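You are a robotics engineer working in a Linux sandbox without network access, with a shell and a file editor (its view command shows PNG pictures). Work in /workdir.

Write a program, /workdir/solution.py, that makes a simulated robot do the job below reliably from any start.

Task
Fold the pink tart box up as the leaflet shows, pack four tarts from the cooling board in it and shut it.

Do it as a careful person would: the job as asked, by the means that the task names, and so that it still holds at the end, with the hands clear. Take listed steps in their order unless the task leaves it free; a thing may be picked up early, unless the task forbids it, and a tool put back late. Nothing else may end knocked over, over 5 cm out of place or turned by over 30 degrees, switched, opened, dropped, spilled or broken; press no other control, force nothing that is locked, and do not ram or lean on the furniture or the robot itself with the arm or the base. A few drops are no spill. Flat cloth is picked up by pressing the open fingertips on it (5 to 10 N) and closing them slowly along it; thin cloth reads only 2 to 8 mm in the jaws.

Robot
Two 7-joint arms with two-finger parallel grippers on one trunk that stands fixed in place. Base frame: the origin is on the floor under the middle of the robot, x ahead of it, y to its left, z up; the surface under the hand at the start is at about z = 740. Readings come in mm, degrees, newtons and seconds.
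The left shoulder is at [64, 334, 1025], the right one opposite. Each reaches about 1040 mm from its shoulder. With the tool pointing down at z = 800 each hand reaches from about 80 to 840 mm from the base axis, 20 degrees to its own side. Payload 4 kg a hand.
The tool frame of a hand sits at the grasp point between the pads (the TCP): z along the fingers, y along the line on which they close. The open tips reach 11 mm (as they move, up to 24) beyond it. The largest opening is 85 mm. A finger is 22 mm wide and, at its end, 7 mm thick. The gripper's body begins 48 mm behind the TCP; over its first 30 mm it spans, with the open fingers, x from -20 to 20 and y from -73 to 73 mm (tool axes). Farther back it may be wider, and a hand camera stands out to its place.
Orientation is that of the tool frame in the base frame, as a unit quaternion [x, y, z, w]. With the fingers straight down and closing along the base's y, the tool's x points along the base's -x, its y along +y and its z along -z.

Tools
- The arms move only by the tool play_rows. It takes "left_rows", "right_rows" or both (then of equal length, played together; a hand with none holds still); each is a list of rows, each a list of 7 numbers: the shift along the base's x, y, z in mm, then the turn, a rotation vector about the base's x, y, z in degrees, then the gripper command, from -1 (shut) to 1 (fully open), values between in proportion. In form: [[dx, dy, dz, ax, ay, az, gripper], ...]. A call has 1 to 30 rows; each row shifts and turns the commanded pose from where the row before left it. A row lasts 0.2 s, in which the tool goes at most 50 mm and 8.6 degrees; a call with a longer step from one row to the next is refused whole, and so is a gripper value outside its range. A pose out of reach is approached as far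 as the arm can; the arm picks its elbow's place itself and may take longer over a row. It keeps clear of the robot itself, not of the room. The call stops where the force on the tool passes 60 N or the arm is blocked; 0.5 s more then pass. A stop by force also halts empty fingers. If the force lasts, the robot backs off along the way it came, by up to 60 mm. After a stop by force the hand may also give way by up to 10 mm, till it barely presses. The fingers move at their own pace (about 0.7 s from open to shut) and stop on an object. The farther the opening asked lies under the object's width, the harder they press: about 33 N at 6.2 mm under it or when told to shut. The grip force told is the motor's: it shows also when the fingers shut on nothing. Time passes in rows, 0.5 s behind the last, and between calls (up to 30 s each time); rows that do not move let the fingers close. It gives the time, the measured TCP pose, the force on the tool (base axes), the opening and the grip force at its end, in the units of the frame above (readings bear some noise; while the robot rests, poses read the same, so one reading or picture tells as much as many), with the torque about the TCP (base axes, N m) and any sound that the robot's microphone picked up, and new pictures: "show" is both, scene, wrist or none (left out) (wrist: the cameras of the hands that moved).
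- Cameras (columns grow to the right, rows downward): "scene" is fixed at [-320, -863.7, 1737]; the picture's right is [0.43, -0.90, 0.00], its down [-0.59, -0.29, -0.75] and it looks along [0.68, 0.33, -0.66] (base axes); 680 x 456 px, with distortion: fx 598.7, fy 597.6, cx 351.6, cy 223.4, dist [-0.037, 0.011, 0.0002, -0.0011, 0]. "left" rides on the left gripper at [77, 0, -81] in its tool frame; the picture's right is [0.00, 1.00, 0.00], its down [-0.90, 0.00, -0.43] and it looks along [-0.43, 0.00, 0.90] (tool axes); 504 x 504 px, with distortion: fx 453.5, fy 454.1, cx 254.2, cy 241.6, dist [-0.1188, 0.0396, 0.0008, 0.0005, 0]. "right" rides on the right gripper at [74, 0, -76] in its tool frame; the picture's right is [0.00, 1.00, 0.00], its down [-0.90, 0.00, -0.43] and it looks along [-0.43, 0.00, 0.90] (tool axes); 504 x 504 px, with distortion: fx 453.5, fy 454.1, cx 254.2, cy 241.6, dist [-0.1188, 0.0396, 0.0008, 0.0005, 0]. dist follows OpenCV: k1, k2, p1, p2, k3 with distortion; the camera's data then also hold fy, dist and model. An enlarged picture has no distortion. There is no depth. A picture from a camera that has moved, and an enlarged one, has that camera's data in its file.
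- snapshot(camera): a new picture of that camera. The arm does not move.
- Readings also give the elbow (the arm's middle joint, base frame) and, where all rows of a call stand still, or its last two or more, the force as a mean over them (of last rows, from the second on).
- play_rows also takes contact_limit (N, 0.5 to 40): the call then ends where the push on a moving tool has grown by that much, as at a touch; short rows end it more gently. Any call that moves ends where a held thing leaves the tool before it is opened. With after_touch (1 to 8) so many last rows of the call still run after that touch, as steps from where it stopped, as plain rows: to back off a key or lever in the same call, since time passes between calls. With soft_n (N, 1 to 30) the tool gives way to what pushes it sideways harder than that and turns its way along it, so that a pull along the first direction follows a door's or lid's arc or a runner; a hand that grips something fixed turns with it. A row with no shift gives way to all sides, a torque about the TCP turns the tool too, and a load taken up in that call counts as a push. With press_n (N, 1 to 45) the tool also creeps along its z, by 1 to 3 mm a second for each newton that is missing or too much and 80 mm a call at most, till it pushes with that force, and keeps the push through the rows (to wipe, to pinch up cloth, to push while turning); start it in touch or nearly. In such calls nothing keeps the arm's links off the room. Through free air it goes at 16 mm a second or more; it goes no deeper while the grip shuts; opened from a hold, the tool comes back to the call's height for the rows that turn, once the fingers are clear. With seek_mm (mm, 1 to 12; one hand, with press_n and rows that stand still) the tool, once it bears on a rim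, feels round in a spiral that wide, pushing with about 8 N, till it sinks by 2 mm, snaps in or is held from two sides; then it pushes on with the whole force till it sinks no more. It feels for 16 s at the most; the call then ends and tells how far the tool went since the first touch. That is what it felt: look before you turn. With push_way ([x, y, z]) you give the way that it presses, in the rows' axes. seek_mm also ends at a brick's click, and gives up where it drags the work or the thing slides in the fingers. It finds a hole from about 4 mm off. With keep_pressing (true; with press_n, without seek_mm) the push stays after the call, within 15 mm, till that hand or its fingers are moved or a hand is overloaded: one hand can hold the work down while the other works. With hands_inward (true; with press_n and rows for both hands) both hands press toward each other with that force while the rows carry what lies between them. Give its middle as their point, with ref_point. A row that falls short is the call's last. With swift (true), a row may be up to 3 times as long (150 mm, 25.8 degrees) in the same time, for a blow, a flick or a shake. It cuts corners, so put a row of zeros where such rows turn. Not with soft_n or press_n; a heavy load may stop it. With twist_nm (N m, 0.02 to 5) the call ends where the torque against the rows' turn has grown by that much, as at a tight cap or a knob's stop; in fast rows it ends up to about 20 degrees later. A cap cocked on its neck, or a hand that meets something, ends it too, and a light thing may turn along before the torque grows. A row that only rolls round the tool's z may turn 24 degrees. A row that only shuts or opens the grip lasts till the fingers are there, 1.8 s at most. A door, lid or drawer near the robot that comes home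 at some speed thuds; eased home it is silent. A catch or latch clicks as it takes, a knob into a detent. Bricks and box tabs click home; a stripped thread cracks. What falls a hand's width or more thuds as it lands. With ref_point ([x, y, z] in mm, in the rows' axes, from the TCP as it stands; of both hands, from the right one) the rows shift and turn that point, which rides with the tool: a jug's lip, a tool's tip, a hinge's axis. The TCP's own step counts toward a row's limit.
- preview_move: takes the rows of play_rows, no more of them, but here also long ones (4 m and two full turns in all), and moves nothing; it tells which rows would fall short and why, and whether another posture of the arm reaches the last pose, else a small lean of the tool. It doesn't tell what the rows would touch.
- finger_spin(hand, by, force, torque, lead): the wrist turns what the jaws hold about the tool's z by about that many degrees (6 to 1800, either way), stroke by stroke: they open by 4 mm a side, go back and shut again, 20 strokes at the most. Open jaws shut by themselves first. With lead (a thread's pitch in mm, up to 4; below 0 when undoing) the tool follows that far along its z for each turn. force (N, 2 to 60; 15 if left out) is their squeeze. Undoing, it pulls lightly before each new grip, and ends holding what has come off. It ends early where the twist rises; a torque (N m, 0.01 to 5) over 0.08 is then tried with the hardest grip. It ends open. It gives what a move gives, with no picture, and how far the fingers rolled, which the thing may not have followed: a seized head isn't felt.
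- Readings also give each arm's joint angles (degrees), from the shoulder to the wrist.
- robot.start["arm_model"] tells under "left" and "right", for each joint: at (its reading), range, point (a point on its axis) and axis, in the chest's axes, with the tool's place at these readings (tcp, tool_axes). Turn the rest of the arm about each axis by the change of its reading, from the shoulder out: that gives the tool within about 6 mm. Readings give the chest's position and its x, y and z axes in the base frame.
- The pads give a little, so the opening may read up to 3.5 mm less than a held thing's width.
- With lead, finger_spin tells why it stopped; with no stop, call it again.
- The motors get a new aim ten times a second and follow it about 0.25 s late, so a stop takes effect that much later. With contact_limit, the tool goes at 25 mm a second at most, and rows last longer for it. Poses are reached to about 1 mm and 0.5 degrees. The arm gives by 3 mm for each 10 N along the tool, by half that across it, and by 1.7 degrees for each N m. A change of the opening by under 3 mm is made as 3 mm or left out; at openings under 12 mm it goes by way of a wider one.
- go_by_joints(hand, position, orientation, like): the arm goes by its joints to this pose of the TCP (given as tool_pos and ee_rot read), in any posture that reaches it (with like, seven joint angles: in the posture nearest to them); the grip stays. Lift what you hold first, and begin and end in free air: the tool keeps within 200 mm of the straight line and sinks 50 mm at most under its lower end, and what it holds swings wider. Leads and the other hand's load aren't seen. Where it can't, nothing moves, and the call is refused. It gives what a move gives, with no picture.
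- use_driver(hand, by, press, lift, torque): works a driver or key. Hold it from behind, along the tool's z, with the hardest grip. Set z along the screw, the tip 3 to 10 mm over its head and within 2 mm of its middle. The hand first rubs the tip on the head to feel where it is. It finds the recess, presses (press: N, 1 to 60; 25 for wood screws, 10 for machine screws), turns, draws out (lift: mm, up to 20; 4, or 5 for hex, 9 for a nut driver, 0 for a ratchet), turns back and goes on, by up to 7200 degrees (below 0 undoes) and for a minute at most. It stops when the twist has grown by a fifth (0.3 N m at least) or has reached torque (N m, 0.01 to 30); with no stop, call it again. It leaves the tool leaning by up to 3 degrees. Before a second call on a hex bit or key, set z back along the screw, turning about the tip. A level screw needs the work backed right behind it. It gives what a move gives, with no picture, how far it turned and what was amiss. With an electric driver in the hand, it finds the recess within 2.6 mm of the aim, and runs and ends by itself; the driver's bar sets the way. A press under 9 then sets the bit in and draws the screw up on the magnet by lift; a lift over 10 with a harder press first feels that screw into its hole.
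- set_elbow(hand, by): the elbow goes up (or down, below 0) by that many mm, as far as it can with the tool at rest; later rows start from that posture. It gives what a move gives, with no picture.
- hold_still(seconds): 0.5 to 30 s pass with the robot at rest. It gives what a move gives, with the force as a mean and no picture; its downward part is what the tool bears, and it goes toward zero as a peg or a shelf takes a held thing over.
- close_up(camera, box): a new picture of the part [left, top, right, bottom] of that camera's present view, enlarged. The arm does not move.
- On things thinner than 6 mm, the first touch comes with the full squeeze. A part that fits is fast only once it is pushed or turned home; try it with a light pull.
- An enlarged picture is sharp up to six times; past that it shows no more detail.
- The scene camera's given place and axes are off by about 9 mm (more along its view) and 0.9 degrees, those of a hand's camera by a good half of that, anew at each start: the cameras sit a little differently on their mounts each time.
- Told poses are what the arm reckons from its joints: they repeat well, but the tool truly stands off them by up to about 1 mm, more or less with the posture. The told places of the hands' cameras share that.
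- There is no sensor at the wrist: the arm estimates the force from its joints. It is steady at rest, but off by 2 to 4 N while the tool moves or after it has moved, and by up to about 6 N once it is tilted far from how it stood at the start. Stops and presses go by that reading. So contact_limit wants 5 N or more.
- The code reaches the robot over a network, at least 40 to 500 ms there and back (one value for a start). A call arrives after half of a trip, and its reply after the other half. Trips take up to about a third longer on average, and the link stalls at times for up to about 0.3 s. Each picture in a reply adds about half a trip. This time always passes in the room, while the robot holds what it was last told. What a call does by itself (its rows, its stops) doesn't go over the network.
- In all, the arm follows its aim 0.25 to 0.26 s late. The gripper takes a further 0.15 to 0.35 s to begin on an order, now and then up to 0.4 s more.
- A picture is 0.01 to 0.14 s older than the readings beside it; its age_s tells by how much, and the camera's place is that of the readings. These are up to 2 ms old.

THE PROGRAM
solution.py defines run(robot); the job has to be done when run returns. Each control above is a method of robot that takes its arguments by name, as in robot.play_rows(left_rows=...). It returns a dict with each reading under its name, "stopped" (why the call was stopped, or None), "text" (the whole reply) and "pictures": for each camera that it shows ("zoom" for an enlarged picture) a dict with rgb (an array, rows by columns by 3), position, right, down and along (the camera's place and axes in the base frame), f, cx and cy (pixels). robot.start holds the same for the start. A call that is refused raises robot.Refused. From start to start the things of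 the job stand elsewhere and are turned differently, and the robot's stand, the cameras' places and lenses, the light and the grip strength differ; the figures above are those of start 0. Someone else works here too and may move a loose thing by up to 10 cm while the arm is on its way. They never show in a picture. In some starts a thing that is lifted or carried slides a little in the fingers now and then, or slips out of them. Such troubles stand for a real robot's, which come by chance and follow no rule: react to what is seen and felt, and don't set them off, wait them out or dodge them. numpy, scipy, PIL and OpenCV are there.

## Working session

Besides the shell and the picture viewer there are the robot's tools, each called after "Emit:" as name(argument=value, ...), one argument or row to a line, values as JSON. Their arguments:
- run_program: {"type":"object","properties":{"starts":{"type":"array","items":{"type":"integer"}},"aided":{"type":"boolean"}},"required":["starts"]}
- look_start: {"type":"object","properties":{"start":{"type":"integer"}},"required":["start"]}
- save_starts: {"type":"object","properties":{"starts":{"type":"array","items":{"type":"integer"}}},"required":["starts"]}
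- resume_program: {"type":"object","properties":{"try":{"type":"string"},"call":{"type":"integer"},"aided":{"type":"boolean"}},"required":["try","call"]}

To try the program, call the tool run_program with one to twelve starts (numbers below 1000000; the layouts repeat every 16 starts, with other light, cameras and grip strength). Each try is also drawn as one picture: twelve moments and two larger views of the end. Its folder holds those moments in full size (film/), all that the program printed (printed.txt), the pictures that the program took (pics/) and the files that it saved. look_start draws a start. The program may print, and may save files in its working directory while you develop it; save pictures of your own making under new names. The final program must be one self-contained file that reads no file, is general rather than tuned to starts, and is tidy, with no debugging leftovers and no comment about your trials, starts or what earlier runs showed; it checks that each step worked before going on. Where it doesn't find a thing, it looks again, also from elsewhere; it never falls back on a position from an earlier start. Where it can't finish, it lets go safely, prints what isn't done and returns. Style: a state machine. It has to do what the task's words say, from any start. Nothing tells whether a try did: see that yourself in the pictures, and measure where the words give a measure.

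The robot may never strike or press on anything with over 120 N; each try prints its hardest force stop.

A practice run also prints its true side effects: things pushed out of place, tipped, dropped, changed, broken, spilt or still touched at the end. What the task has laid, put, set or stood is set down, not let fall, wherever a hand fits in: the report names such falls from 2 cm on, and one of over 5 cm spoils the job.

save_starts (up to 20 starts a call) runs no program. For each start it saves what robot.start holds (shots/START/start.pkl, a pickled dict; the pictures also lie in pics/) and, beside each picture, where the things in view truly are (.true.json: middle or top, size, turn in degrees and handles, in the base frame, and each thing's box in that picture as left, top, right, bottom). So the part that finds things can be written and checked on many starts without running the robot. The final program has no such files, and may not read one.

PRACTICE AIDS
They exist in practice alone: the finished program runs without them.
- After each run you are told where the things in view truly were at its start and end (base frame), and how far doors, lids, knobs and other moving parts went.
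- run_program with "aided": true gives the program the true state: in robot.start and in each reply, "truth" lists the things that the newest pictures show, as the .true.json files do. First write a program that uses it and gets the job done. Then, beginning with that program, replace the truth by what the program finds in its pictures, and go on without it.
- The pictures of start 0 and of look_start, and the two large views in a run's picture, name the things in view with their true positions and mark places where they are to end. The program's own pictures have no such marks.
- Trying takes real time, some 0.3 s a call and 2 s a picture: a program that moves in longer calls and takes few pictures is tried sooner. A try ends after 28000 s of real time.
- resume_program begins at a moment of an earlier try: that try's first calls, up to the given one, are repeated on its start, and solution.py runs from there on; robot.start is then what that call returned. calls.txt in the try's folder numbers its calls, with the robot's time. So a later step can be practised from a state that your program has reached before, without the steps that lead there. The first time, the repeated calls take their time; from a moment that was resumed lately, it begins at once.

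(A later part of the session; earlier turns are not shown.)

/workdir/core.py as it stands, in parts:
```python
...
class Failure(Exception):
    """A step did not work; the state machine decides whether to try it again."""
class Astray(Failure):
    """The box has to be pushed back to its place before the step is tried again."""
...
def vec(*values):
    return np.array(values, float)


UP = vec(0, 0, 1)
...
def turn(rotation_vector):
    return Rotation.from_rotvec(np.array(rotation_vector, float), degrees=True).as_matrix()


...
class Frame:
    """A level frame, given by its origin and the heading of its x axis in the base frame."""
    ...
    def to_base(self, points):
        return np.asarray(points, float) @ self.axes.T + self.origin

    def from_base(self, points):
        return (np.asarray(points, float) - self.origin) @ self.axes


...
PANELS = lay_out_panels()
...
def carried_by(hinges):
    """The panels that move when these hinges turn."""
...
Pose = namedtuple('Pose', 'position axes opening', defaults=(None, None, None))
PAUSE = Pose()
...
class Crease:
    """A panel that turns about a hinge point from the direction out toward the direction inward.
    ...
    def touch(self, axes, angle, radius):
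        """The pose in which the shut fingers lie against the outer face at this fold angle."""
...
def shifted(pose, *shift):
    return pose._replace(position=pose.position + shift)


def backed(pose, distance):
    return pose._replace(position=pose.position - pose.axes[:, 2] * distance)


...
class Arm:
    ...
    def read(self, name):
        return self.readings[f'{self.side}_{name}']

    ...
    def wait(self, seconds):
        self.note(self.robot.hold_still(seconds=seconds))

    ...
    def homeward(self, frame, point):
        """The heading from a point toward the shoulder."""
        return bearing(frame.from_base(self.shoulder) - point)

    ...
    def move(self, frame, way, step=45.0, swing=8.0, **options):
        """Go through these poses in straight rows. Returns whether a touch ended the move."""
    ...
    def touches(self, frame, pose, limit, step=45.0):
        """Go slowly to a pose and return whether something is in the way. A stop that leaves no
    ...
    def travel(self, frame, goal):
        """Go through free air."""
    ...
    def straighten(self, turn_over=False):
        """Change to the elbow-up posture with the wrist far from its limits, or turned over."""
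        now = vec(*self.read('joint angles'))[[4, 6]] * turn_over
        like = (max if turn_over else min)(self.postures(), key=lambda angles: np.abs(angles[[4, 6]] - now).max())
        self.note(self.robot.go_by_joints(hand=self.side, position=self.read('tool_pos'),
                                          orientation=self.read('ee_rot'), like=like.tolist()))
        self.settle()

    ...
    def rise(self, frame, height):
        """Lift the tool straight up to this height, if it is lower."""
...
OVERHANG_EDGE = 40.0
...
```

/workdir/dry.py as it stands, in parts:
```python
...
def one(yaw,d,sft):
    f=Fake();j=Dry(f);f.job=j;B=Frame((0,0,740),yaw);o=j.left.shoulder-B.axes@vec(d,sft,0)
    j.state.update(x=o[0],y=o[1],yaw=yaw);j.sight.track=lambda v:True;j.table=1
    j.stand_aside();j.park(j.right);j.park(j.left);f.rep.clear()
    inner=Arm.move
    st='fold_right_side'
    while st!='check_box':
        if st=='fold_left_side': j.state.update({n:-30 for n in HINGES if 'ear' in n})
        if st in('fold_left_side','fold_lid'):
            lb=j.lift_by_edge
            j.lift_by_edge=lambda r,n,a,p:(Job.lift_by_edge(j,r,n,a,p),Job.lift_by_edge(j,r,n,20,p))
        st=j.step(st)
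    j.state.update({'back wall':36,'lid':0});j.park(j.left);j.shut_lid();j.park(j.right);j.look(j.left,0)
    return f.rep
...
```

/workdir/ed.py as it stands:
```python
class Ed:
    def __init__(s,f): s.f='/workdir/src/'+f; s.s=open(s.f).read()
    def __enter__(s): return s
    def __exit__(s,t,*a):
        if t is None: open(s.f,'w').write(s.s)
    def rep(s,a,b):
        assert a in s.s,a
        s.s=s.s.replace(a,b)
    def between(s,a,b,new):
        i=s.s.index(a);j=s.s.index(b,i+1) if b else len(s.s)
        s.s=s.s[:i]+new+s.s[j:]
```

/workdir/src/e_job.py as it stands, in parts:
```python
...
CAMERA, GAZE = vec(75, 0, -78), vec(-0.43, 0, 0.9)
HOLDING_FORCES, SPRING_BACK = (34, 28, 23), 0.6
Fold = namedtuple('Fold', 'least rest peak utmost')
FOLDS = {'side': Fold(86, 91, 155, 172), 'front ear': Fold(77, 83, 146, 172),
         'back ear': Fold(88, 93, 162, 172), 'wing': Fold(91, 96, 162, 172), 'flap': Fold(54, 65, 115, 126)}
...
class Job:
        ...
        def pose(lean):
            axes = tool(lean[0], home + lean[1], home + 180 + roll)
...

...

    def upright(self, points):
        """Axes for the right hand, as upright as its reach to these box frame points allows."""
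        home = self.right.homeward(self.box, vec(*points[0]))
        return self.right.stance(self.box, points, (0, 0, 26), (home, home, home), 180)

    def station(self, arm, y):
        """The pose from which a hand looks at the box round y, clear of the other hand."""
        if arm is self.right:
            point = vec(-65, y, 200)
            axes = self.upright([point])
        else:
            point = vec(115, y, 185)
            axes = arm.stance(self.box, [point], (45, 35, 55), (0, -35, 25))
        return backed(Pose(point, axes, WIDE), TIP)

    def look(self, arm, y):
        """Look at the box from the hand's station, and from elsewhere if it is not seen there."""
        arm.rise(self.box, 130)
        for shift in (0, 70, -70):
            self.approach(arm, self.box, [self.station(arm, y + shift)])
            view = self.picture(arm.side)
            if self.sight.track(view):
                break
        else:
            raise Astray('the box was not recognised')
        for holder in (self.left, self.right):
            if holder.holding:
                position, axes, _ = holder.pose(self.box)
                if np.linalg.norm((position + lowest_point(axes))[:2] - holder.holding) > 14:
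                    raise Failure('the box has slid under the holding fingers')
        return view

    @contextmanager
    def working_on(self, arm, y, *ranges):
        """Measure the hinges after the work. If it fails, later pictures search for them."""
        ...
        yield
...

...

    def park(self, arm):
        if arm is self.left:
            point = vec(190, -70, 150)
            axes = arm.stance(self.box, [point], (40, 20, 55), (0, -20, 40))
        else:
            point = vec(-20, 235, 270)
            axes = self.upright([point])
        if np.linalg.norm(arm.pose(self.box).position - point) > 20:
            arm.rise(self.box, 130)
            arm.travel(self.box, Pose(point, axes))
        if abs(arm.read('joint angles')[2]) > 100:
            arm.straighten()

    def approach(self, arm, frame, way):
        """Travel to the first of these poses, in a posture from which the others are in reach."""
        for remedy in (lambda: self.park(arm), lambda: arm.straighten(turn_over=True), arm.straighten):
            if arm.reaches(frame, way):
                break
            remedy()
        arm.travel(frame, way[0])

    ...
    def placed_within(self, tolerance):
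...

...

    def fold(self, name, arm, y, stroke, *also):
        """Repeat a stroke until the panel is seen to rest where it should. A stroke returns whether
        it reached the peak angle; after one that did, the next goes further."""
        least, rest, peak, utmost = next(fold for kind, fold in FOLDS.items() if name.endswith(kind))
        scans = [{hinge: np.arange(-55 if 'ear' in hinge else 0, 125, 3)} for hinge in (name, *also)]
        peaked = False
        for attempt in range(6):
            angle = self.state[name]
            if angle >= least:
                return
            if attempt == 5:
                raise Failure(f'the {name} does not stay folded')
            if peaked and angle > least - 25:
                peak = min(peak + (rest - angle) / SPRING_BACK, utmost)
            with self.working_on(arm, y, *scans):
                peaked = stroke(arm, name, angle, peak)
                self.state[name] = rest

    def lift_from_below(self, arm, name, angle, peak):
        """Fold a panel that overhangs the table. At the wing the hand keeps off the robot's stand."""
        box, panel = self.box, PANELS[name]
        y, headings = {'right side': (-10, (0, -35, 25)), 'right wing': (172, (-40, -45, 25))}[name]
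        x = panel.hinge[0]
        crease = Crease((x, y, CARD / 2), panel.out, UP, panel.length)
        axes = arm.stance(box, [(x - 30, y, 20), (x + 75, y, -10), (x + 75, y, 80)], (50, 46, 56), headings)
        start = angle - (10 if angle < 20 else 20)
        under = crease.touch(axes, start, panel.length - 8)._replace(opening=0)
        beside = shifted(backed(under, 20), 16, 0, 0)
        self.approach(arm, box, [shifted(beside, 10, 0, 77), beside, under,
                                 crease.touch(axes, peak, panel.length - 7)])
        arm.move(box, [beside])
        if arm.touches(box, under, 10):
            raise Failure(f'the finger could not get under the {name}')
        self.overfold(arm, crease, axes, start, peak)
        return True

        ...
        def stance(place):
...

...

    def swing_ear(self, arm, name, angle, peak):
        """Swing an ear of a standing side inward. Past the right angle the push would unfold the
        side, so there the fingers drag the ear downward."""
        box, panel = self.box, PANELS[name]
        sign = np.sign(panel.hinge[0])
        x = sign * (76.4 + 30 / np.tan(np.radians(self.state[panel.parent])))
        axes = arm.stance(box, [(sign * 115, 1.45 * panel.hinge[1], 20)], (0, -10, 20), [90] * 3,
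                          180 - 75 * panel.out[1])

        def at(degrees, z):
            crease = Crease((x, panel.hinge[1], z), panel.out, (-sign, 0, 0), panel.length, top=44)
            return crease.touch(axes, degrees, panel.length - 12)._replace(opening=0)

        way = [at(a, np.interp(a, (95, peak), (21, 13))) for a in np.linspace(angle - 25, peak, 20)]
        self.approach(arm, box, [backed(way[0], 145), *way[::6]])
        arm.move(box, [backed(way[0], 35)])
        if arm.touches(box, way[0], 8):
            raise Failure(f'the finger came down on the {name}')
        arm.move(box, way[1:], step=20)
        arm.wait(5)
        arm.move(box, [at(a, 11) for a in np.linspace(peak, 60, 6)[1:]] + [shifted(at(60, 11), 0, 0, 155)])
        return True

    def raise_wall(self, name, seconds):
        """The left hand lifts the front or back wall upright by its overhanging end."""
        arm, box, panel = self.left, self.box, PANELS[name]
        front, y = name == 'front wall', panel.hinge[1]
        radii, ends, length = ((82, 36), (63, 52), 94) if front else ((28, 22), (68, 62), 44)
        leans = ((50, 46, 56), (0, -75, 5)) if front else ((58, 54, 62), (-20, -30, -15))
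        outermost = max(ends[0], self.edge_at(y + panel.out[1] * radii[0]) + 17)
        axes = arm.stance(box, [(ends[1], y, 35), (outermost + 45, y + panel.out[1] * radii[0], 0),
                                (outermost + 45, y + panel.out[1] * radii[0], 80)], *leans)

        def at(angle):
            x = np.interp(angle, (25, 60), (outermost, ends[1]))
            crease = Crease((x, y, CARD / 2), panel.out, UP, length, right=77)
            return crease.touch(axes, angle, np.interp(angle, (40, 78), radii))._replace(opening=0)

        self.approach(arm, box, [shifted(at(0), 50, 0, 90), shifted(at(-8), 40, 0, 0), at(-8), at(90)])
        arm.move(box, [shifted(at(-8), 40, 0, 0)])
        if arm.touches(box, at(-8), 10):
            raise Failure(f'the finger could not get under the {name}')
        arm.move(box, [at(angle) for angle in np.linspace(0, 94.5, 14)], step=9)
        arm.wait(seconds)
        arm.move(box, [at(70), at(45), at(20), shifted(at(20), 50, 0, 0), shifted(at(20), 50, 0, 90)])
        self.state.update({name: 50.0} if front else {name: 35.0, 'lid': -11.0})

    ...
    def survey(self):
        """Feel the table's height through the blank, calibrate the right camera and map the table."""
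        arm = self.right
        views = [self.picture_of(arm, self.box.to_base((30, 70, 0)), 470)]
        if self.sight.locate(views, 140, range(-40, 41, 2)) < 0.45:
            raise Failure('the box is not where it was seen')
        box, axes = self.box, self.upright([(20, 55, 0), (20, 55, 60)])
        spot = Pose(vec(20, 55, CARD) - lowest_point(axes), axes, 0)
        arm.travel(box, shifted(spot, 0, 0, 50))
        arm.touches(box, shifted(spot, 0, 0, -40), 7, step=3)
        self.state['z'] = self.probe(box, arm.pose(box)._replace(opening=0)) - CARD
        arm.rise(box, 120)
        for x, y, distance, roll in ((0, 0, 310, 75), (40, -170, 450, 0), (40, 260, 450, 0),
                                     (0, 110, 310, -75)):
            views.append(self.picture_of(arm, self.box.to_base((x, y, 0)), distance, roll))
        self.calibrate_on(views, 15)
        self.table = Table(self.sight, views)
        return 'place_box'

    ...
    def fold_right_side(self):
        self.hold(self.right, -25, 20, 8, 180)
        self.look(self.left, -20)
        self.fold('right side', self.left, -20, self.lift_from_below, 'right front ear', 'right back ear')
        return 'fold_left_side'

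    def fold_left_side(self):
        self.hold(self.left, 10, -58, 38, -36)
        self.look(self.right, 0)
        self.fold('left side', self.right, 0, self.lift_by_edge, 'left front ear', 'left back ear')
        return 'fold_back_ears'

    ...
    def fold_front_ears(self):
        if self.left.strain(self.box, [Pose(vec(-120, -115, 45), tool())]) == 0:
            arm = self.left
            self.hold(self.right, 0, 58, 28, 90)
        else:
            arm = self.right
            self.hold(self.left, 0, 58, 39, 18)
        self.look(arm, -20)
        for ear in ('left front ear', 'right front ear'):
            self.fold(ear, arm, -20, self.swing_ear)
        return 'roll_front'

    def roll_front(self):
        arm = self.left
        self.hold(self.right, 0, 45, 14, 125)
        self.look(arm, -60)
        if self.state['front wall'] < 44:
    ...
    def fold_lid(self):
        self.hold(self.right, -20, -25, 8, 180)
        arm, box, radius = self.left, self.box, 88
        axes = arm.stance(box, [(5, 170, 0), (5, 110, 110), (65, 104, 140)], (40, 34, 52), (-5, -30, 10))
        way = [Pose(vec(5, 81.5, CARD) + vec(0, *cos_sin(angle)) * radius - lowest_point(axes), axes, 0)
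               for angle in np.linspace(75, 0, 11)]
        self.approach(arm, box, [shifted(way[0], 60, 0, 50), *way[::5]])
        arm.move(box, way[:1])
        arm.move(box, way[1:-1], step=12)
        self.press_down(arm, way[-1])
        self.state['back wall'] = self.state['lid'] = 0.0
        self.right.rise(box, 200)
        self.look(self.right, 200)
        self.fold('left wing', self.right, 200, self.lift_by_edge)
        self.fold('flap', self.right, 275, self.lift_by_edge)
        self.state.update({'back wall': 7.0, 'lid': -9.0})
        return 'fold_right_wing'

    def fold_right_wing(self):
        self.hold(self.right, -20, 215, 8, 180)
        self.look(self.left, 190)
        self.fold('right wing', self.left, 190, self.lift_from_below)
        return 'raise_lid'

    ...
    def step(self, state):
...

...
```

```bash
cd /workdir && python dry.py > /tmp/dry_before.txt; python - <<'E'
from ed import Ed
with Ed('e_job.py') as e:
    e.rep("FOLDS = {'side': Fold(86, 91, 155, 172)","FOLDS = {'side': Fold(87, 91, 155, 172)")
    e.rep("HOLDING_FORCES, SPRING_BACK = (34, 28, 23), 0.6","HOLDING_FORCES, SPRING_BACK, EARS_BENT_BACK = (34, 28, 23), 0.6, -32.0")
    e.rep("""                    raise Failure('the box has slid under the holding fingers')
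""","""                    raise Failure('the box has slid under the holding fingers')
                if not self.placed_within(28):
                    raise Astray('the box has turned under the holding fingers')
""")
    e.between("    def park(self, arm):","    def approach(",'''    def park(self, arm):
        """Take a hand to its waiting place, beside where the box belongs at the table's edge."""
        table = self.table.frame
        berth = Frame(table.to_base((-OVERHANG_EDGE, *table.from_base(self.box.origin)[1:])), table.yaw)
        if arm is self.left:
            point = vec(190, -70, 150)
            axes = arm.stance(berth, [point], (40, 20, 55), (0, -20, 40))
        else:
            point = vec(-20, 235, 270)
            axes = self.upright(berth, [point])
        if np.linalg.norm(arm.pose(berth).position - point) > 20:
            arm.rise(berth, 130)
            arm.travel(berth, Pose(point, axes))
        if abs(arm.read('joint angles')[2]) > 100:
            arm.straighten()

''')
    e.between("    def upright(self, points):","    def station(",'''    def upright(self, frame, points):
        """Axes for the right hand, as upright as its reach to these points allows."""
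        home = self.right.homeward(frame, vec(*points[0]))
        return self.right.stance(frame, points, (0, 0, 26), (home, home, home), 180)

''')
    e.rep("axes = self.upright([point])\n        else:\n            point = vec(115","axes = self.upright(self.box, [point])\n        else:\n            point = vec(115")
    e.rep("self.upright([(20, 55, 0), (20, 55, 60)])","self.upright(self.box, [(20, 55, 0), (20, 55, 60)])")
    e.between("    def fold(self, name, arm, y, stroke, *also):","    def lift_from_below(",'''    def fold(self, name, arm, y, stroke):
        """Repeat a stroke until the panel is seen to rest where it should. A stroke returns whether
        it reached the peak angle; after one that did, the next goes further."""
        least, rest, peak, utmost = next(fold for kind, fold in FOLDS.items() if name.endswith(kind))
        ears = carried_by([name])[1:]
        scans = [{hinge: range(-55 if 'ear' in hinge else 0, 125, 3)} for hinge in (name, *ears)]
        if 'ear' in name:
            scans.insert(0, {PANELS[name].parent: range(70, 130, 3)})
        peaked = False
        for attempt in range(6):
            angle = self.state[name]
            if angle >= least:
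                return
            if attempt == 5:
                raise Failure(f'the {name} does not stay folded')
            if peaked and angle > least - 25:
                peak = min(peak + (rest - angle) / SPRING_BACK, utmost)
            with self.working_on(arm, y, *scans):
                peaked = stroke(arm, name, angle, peak)
                self.state.update({name: rest, **dict.fromkeys(ears, EARS_BENT_BACK * peaked)})

''')
    e.between("    def swing_ear(self, arm, name, angle, peak):","    def raise_wall(",'''    def swing_ear(self, arm, name, angle, peak):
        """Swing an ear of a standing side inward. At first the fingers push low and with their flat
        face, or the side would lean in and wedge the ear on the card. Past the right angle the push
        would unfold the side, so there they drag the ear downward."""
        box, panel = self.box, PANELS[name]
        sign, end = np.sign(panel.hinge[:2])
        x = sign * (76.4 + 30 / np.tan(np.radians(self.state[panel.parent])))
        axes = arm.stance(box, [(sign * 115, 1.45 * panel.hinge[1], 10)], (0, -10, 20), [90] * 3, 180 - 75 * end)

        def at(degrees, z, roll=0):
            crease = Crease((x, panel.hinge[1], z), panel.out, (-sign, 0, 0), panel.length, top=44)
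            return crease.touch(axes @ turn(UP * roll), degrees, panel.length - 12)._replace(opening=0)

        way = [at(a, np.interp(a, (40, 95, peak), (11, 21, 13)), np.interp(a, (35, 95), (-end * (75 + 15 * sign), 0)))
               for a in np.linspace(angle - 25, peak, 20)]
        self.approach(arm, box, [backed(way[0], 155), *way[::3]])
        arm.move(box, [backed(way[0], 45)])
        if arm.touches(box, way[0], 8):
            raise Failure(f'the finger came down on the {name}')
        arm.move(box, way[1:], step=20)
        arm.wait(5)
        arm.move(box, [at(a, 11) for a in np.linspace(peak, 60, 6)[1:]] + [shifted(at(60, 11), 0, 0, 155)])
        return True

    def push_upright(self, arm, name):
        """Push a side that leans outward back upright; friction in its crease keeps it there."""
        box, panel = self.box, PANELS[name]
        crease = Crease(panel.hinge + (0, -55, 0), panel.out, UP, panel.length)
        axes = arm.stance(box, [(1.35 * panel.hinge[0], -55, 25)], (0, -10, 20), [90] * 3, 255)
        upright = crease.touch(axes, 94, 25)._replace(opening=0)
        beside = shifted(upright, *(panel.out * 22))
        self.approach(arm, box, [backed(beside, 140), beside, upright])
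        arm.move(box, [beside])
        arm.move(box, [upright, PAUSE, PAUSE], step=6)
        arm.move(box, [beside, shifted(beside, 0, 0, 140)])
        self.state[name] = 89.0

''')
    e.rep("self.lift_from_below, 'right front ear', 'right back ear')","self.lift_from_below)")
    e.rep("self.lift_by_edge, 'left front ear', 'left back ear')","self.lift_by_edge)")
    e.rep("""            self.fold(ear, arm, -20, self.swing_ear)
        return 'roll_front'
""","""            self.fold(ear, arm, -20, self.swing_ear)
        for side in ('left side', 'right side') * 2:
            if self.state[side] < 87:
                with self.working_on(arm, -20, {side: range(70, 100, 2)}):
                    self.push_upright(arm, side)
        return 'roll_front'
""")
s=open('dry.py').read().replace("j.table=1","j.table=type('T',(),{'frame':Frame(j.box.to_base((40,0,0)),yaw)})").replace("        st=j.step(st)","        if st=='fold_front_ears': j.state.update({'left side':85,'right side':85})\n        st=j.step(st)");open('dry.py','w').write(s)
E
python dry.py > /tmp/dry_after.txt; diff /tmp/dry_before.txt /tmp/dry_after.txt; echo; grep -i ear /tmp/dry_after.txt; grep -n "frame = \|return Frame" src/b_sight.py
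```

```text
1,12d0
< diag
<    fold_back_ears/swing_ear:right back ear r span 295..585 hands 15 column 637 j6 57 card 119 plate 136 link 218
<    fold_front_ears/swing_ear:right front ear r span 394..616 hands 19 column 607 j6 71 card 122 plate 247 link 222
<    roll_front/hold l span 357..693 hands 35 column 175 j6 52 card 65 plate 162 link 124
<    roll_front/roll_inner_wall l span 417..701 hands 21 column 346 j6 72 card 51 plate 262 link 276
<    fold_right_wing/lift_from_below:right wing l span 411..621 hands 40 column 193 j6 42 card 37 plate 25 link 182
< square
<    fold_left_side/lift_by_edge:left side r span 606..715 hands 48 column 652 j6 89 card 162 plate 392 link 353
<    roll_front/raise_wall:front wall l span 261..363 hands 96 column 487 j6 51 card 69 plate 192 link 363
<    roll_front/working_on l span 261..408 hands 30 column 429 j6 51 card 58 plate 240 link 250
<    roll_front/roll_inner_wall l span 262..380 hands 21 column 506 j6 57 card 51 plate 262 link 269
<    shut_lid l span 259..399 hands 33 column 459 j6 62 card 999 plate 180 link 269

154:        return Frame([self.state[key] for key in 'xyz'], self.state['yaw'])
310:        self.frame = self.find_edge(pictures, valid, plain)
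340:        return Frame(self.ground.to_base((*centre, 0)), self.ground.yaw + bearing(normal))Traceback (most recent call last):
  File "/workdir/dry.py", line 60, in <module>
    reps=[one(*c) for c in cases];print(name)
          ~~~^^^^
  File "/workdir/dry.py", line 54, in one
    st=j.step(st)
  File "/workdir/core.py", line 1878, in step
    return getattr(self, state)()
           ~~~~~~~~~~~~~~~~~~~~^^
  File "/workdir/core.py", line 1582, in fold_left_side
    self.fold('left side', self.right, 0, self.lift_by_edge)
    ~~~~~~~~~^^^^^^^^^^^^^^^^^^^^^^^^^^^^^^^^^^^^^^^^^^^^^^^
  File "/workdir/core.py", line 1249, in fold
    self.state.update({name: rest, **dict.fromkeys(ears, EARS_BENT_BACK * peaked)})
                                                         ~~~~~~~~~~~~~~~^~~~~~~~
TypeError: can't multiply sequence by non-int of type 'float'
```

```bash
cd /workdir && cat dry.py && wc -l src/*.py
```

```text
# offline dry run: strain and hand clearance for a range of shoulder places
from dv import *
import core,clear,collections
D=pickle.load(open('shots/0/start.pkl','rb'))
VERB=len(sys.argv)>1
class Fake:
    class Refused(Exception): pass
    def __init__(s): s.start={k:v for k,v in D.items() if k!='pictures'};s.r={k:v for k,v in s.start.items()};s.rep=collections.defaultdict(lambda:[999,0,999,999,0,999,999,999]);s.job=None
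    def out(s): return {**s.r,'text':'heard: click, click','stopped':None}
    def play_rows(s,**k):
        fr=sys._getframe(1);names=[]
        while fr:
            if fr.f_code.co_filename.endswith('core.py') and fr.f_code.co_name not in('move','step','run','fold','approach'):
                names.append(fr.f_code.co_name+(':'+fr.f_locals['name'] if isinstance(fr.f_locals.get('name'),str) else ''))
            fr=fr.f_back
        key='/'.join(names[::-1][:2])
        for h,o in(('left','right'),('right','left')):
            if h+'_rows' not in k: continue
            arm=getattr(s.job,h)
            Q=lambda h:(vec(*s.r[h+'_tool_pos']),Rotation.from_quat(s.r[h+'_ee_rot']).as_matrix())
            other=clear.place(clear.hand_pts(s.r[o+'_width']),*Q(o));pos,ax=Q(h);R=s.rep[key+' '+h[0]]
            if names[0]=='travel':
                g=clear.card_gap(s.job.state,s.r,{h+'_width':(k[h+'_rows'][-1][6]+1)*42.6},k);R[5]=min(R[5],g[0])
                if g[0]<12 and VERB: print('   card',key,h,g)
            for row in k[h+'_rows']:
                pos=pos+row[:3];ax=turn(row[3:6])@ax;w=(row[6]+1)*42.6
                wr=pos-ax[:,2]*WRIST;d=np.linalg.norm(wr-arm.shoulder)
                R[0]=min(R[0],d);R[1]=max(R[1],d);R[2]=min(R[2],clear.gap(clear.place(clear.hand_pts(w),pos,ax),other)[0]);R[3]=min(R[3],np.linalg.norm((wr-arm.other.shoulder)[:2]))
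                H=clear.place(clear.hand_pts(w),pos,ax);R[6]=min(R[6],(np.linalg.norm(np.maximum(np.c_[H[:,0]-165,np.abs(H[:,1])-460,H[:,2]-740],0),axis=1)-H[:,3]).min())
                R[7]=min(R[7],np.linalg.norm(wr-arm.other.links(),axis=1).min())
            if w<3 and names[0]=='shut_lid' and h=='left': w=9
            s.r[h+'_tool_pos']=pos.tolist();s.r[h+'_ee_rot']=Rotation.from_matrix(ax).as_quat().tolist();s.r[h+'_width']=w
            s.job.readings.update(s.r);q=min(arm.postures(),key=lambda a:np.abs(a[[4,6]]).max());s.r[h+'_joint angles']=q.tolist();R[4]=max(R[4],abs(q[5]));s.r[h+'_elbow']=(arm.shoulder+turn(UP*-q[0])@turn((0,q[1],0))@vec(0,0,UPPER_ARM)).tolist()
        return s.out()
    def hold_still(s,**k): return s.out()
    set_elbow=go_by_joints=hold_still
    def preview_move(s,**k): return {'text':''}
class Dry(Job):
    def picture(s,c): return None
    def touch_table(s,f,pose): s.right.move(f,[pose]);return 0
    def edge_at(s,y): return 40
def one(yaw,d,sft):
    f=Fake();j=Dry(f);f.job=j;B=Frame((0,0,740),yaw);o=j.left.shoulder-B.axes@vec(d,sft,0)
    j.state.update(x=o[0],y=o[1],yaw=yaw);j.sight.track=lambda v:True;j.table=type('T',(),{'frame':Frame(j.box.to_base((40,0,0)),yaw)})
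    j.stand_aside();j.park(j.right);j.park(j.left);f.rep.clear()
    inner=Arm.move
    st='fold_right_side'
    while st!='check_box':
        if st=='fold_left_side': j.state.update({n:-30 for n in HINGES if 'ear' in n})
        if st in('fold_left_side','fold_lid'):
            lb=j.lift_by_edge
            j.lift_by_edge=lambda r,n,a,p:(Job.lift_by_edge(j,r,n,a,p),Job.lift_by_edge(j,r,n,20,p))
        if st=='fold_front_ears': j.state.update({'left side':85,'right side':85})
        st=j.step(st)
    j.state.update({'back wall':36,'lid':0});j.park(j.left);j.shut_lid();j.park(j.right);j.look(j.left,0)
    return f.rep
if __name__=='__main__':
    np.set_printoptions(precision=0)
    for name,cases in(('diag',[(135,730,-90),(135,730,-160),(135,785,-227),(135,785,-90),(135,844,-120)]),('square',[(180,481,-300)])):
        reps=[one(*c) for c in cases];print(name)
        for k in reps[0]:
            A=np.array([r[k] for r in reps if k in r]);v=[A[:,0].min(),A[:,1].max(),A[:,2].min(),A[:,3].min(),A[:,4].max(),A[:,5].min(),A[:,6].min(),A[:,7].min()]
            if v[0]<262 or v[1]>712 or v[2]<22 or v[3]<140 or v[4]>108 or v[5]<14 or v[6]<25 or v[7]<140: print('  ',k,'span %.0f..%.0f hands %.0f column %.0f j6 %.0f card %.0f plate %.0f link %.0f'%tuple(v))
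  139 src/a_base.py
  375 src/b_sight.py
  309 src/c_arm.py
  140 src/d_push.py
  939 src/e_job.py
 1902 total
```

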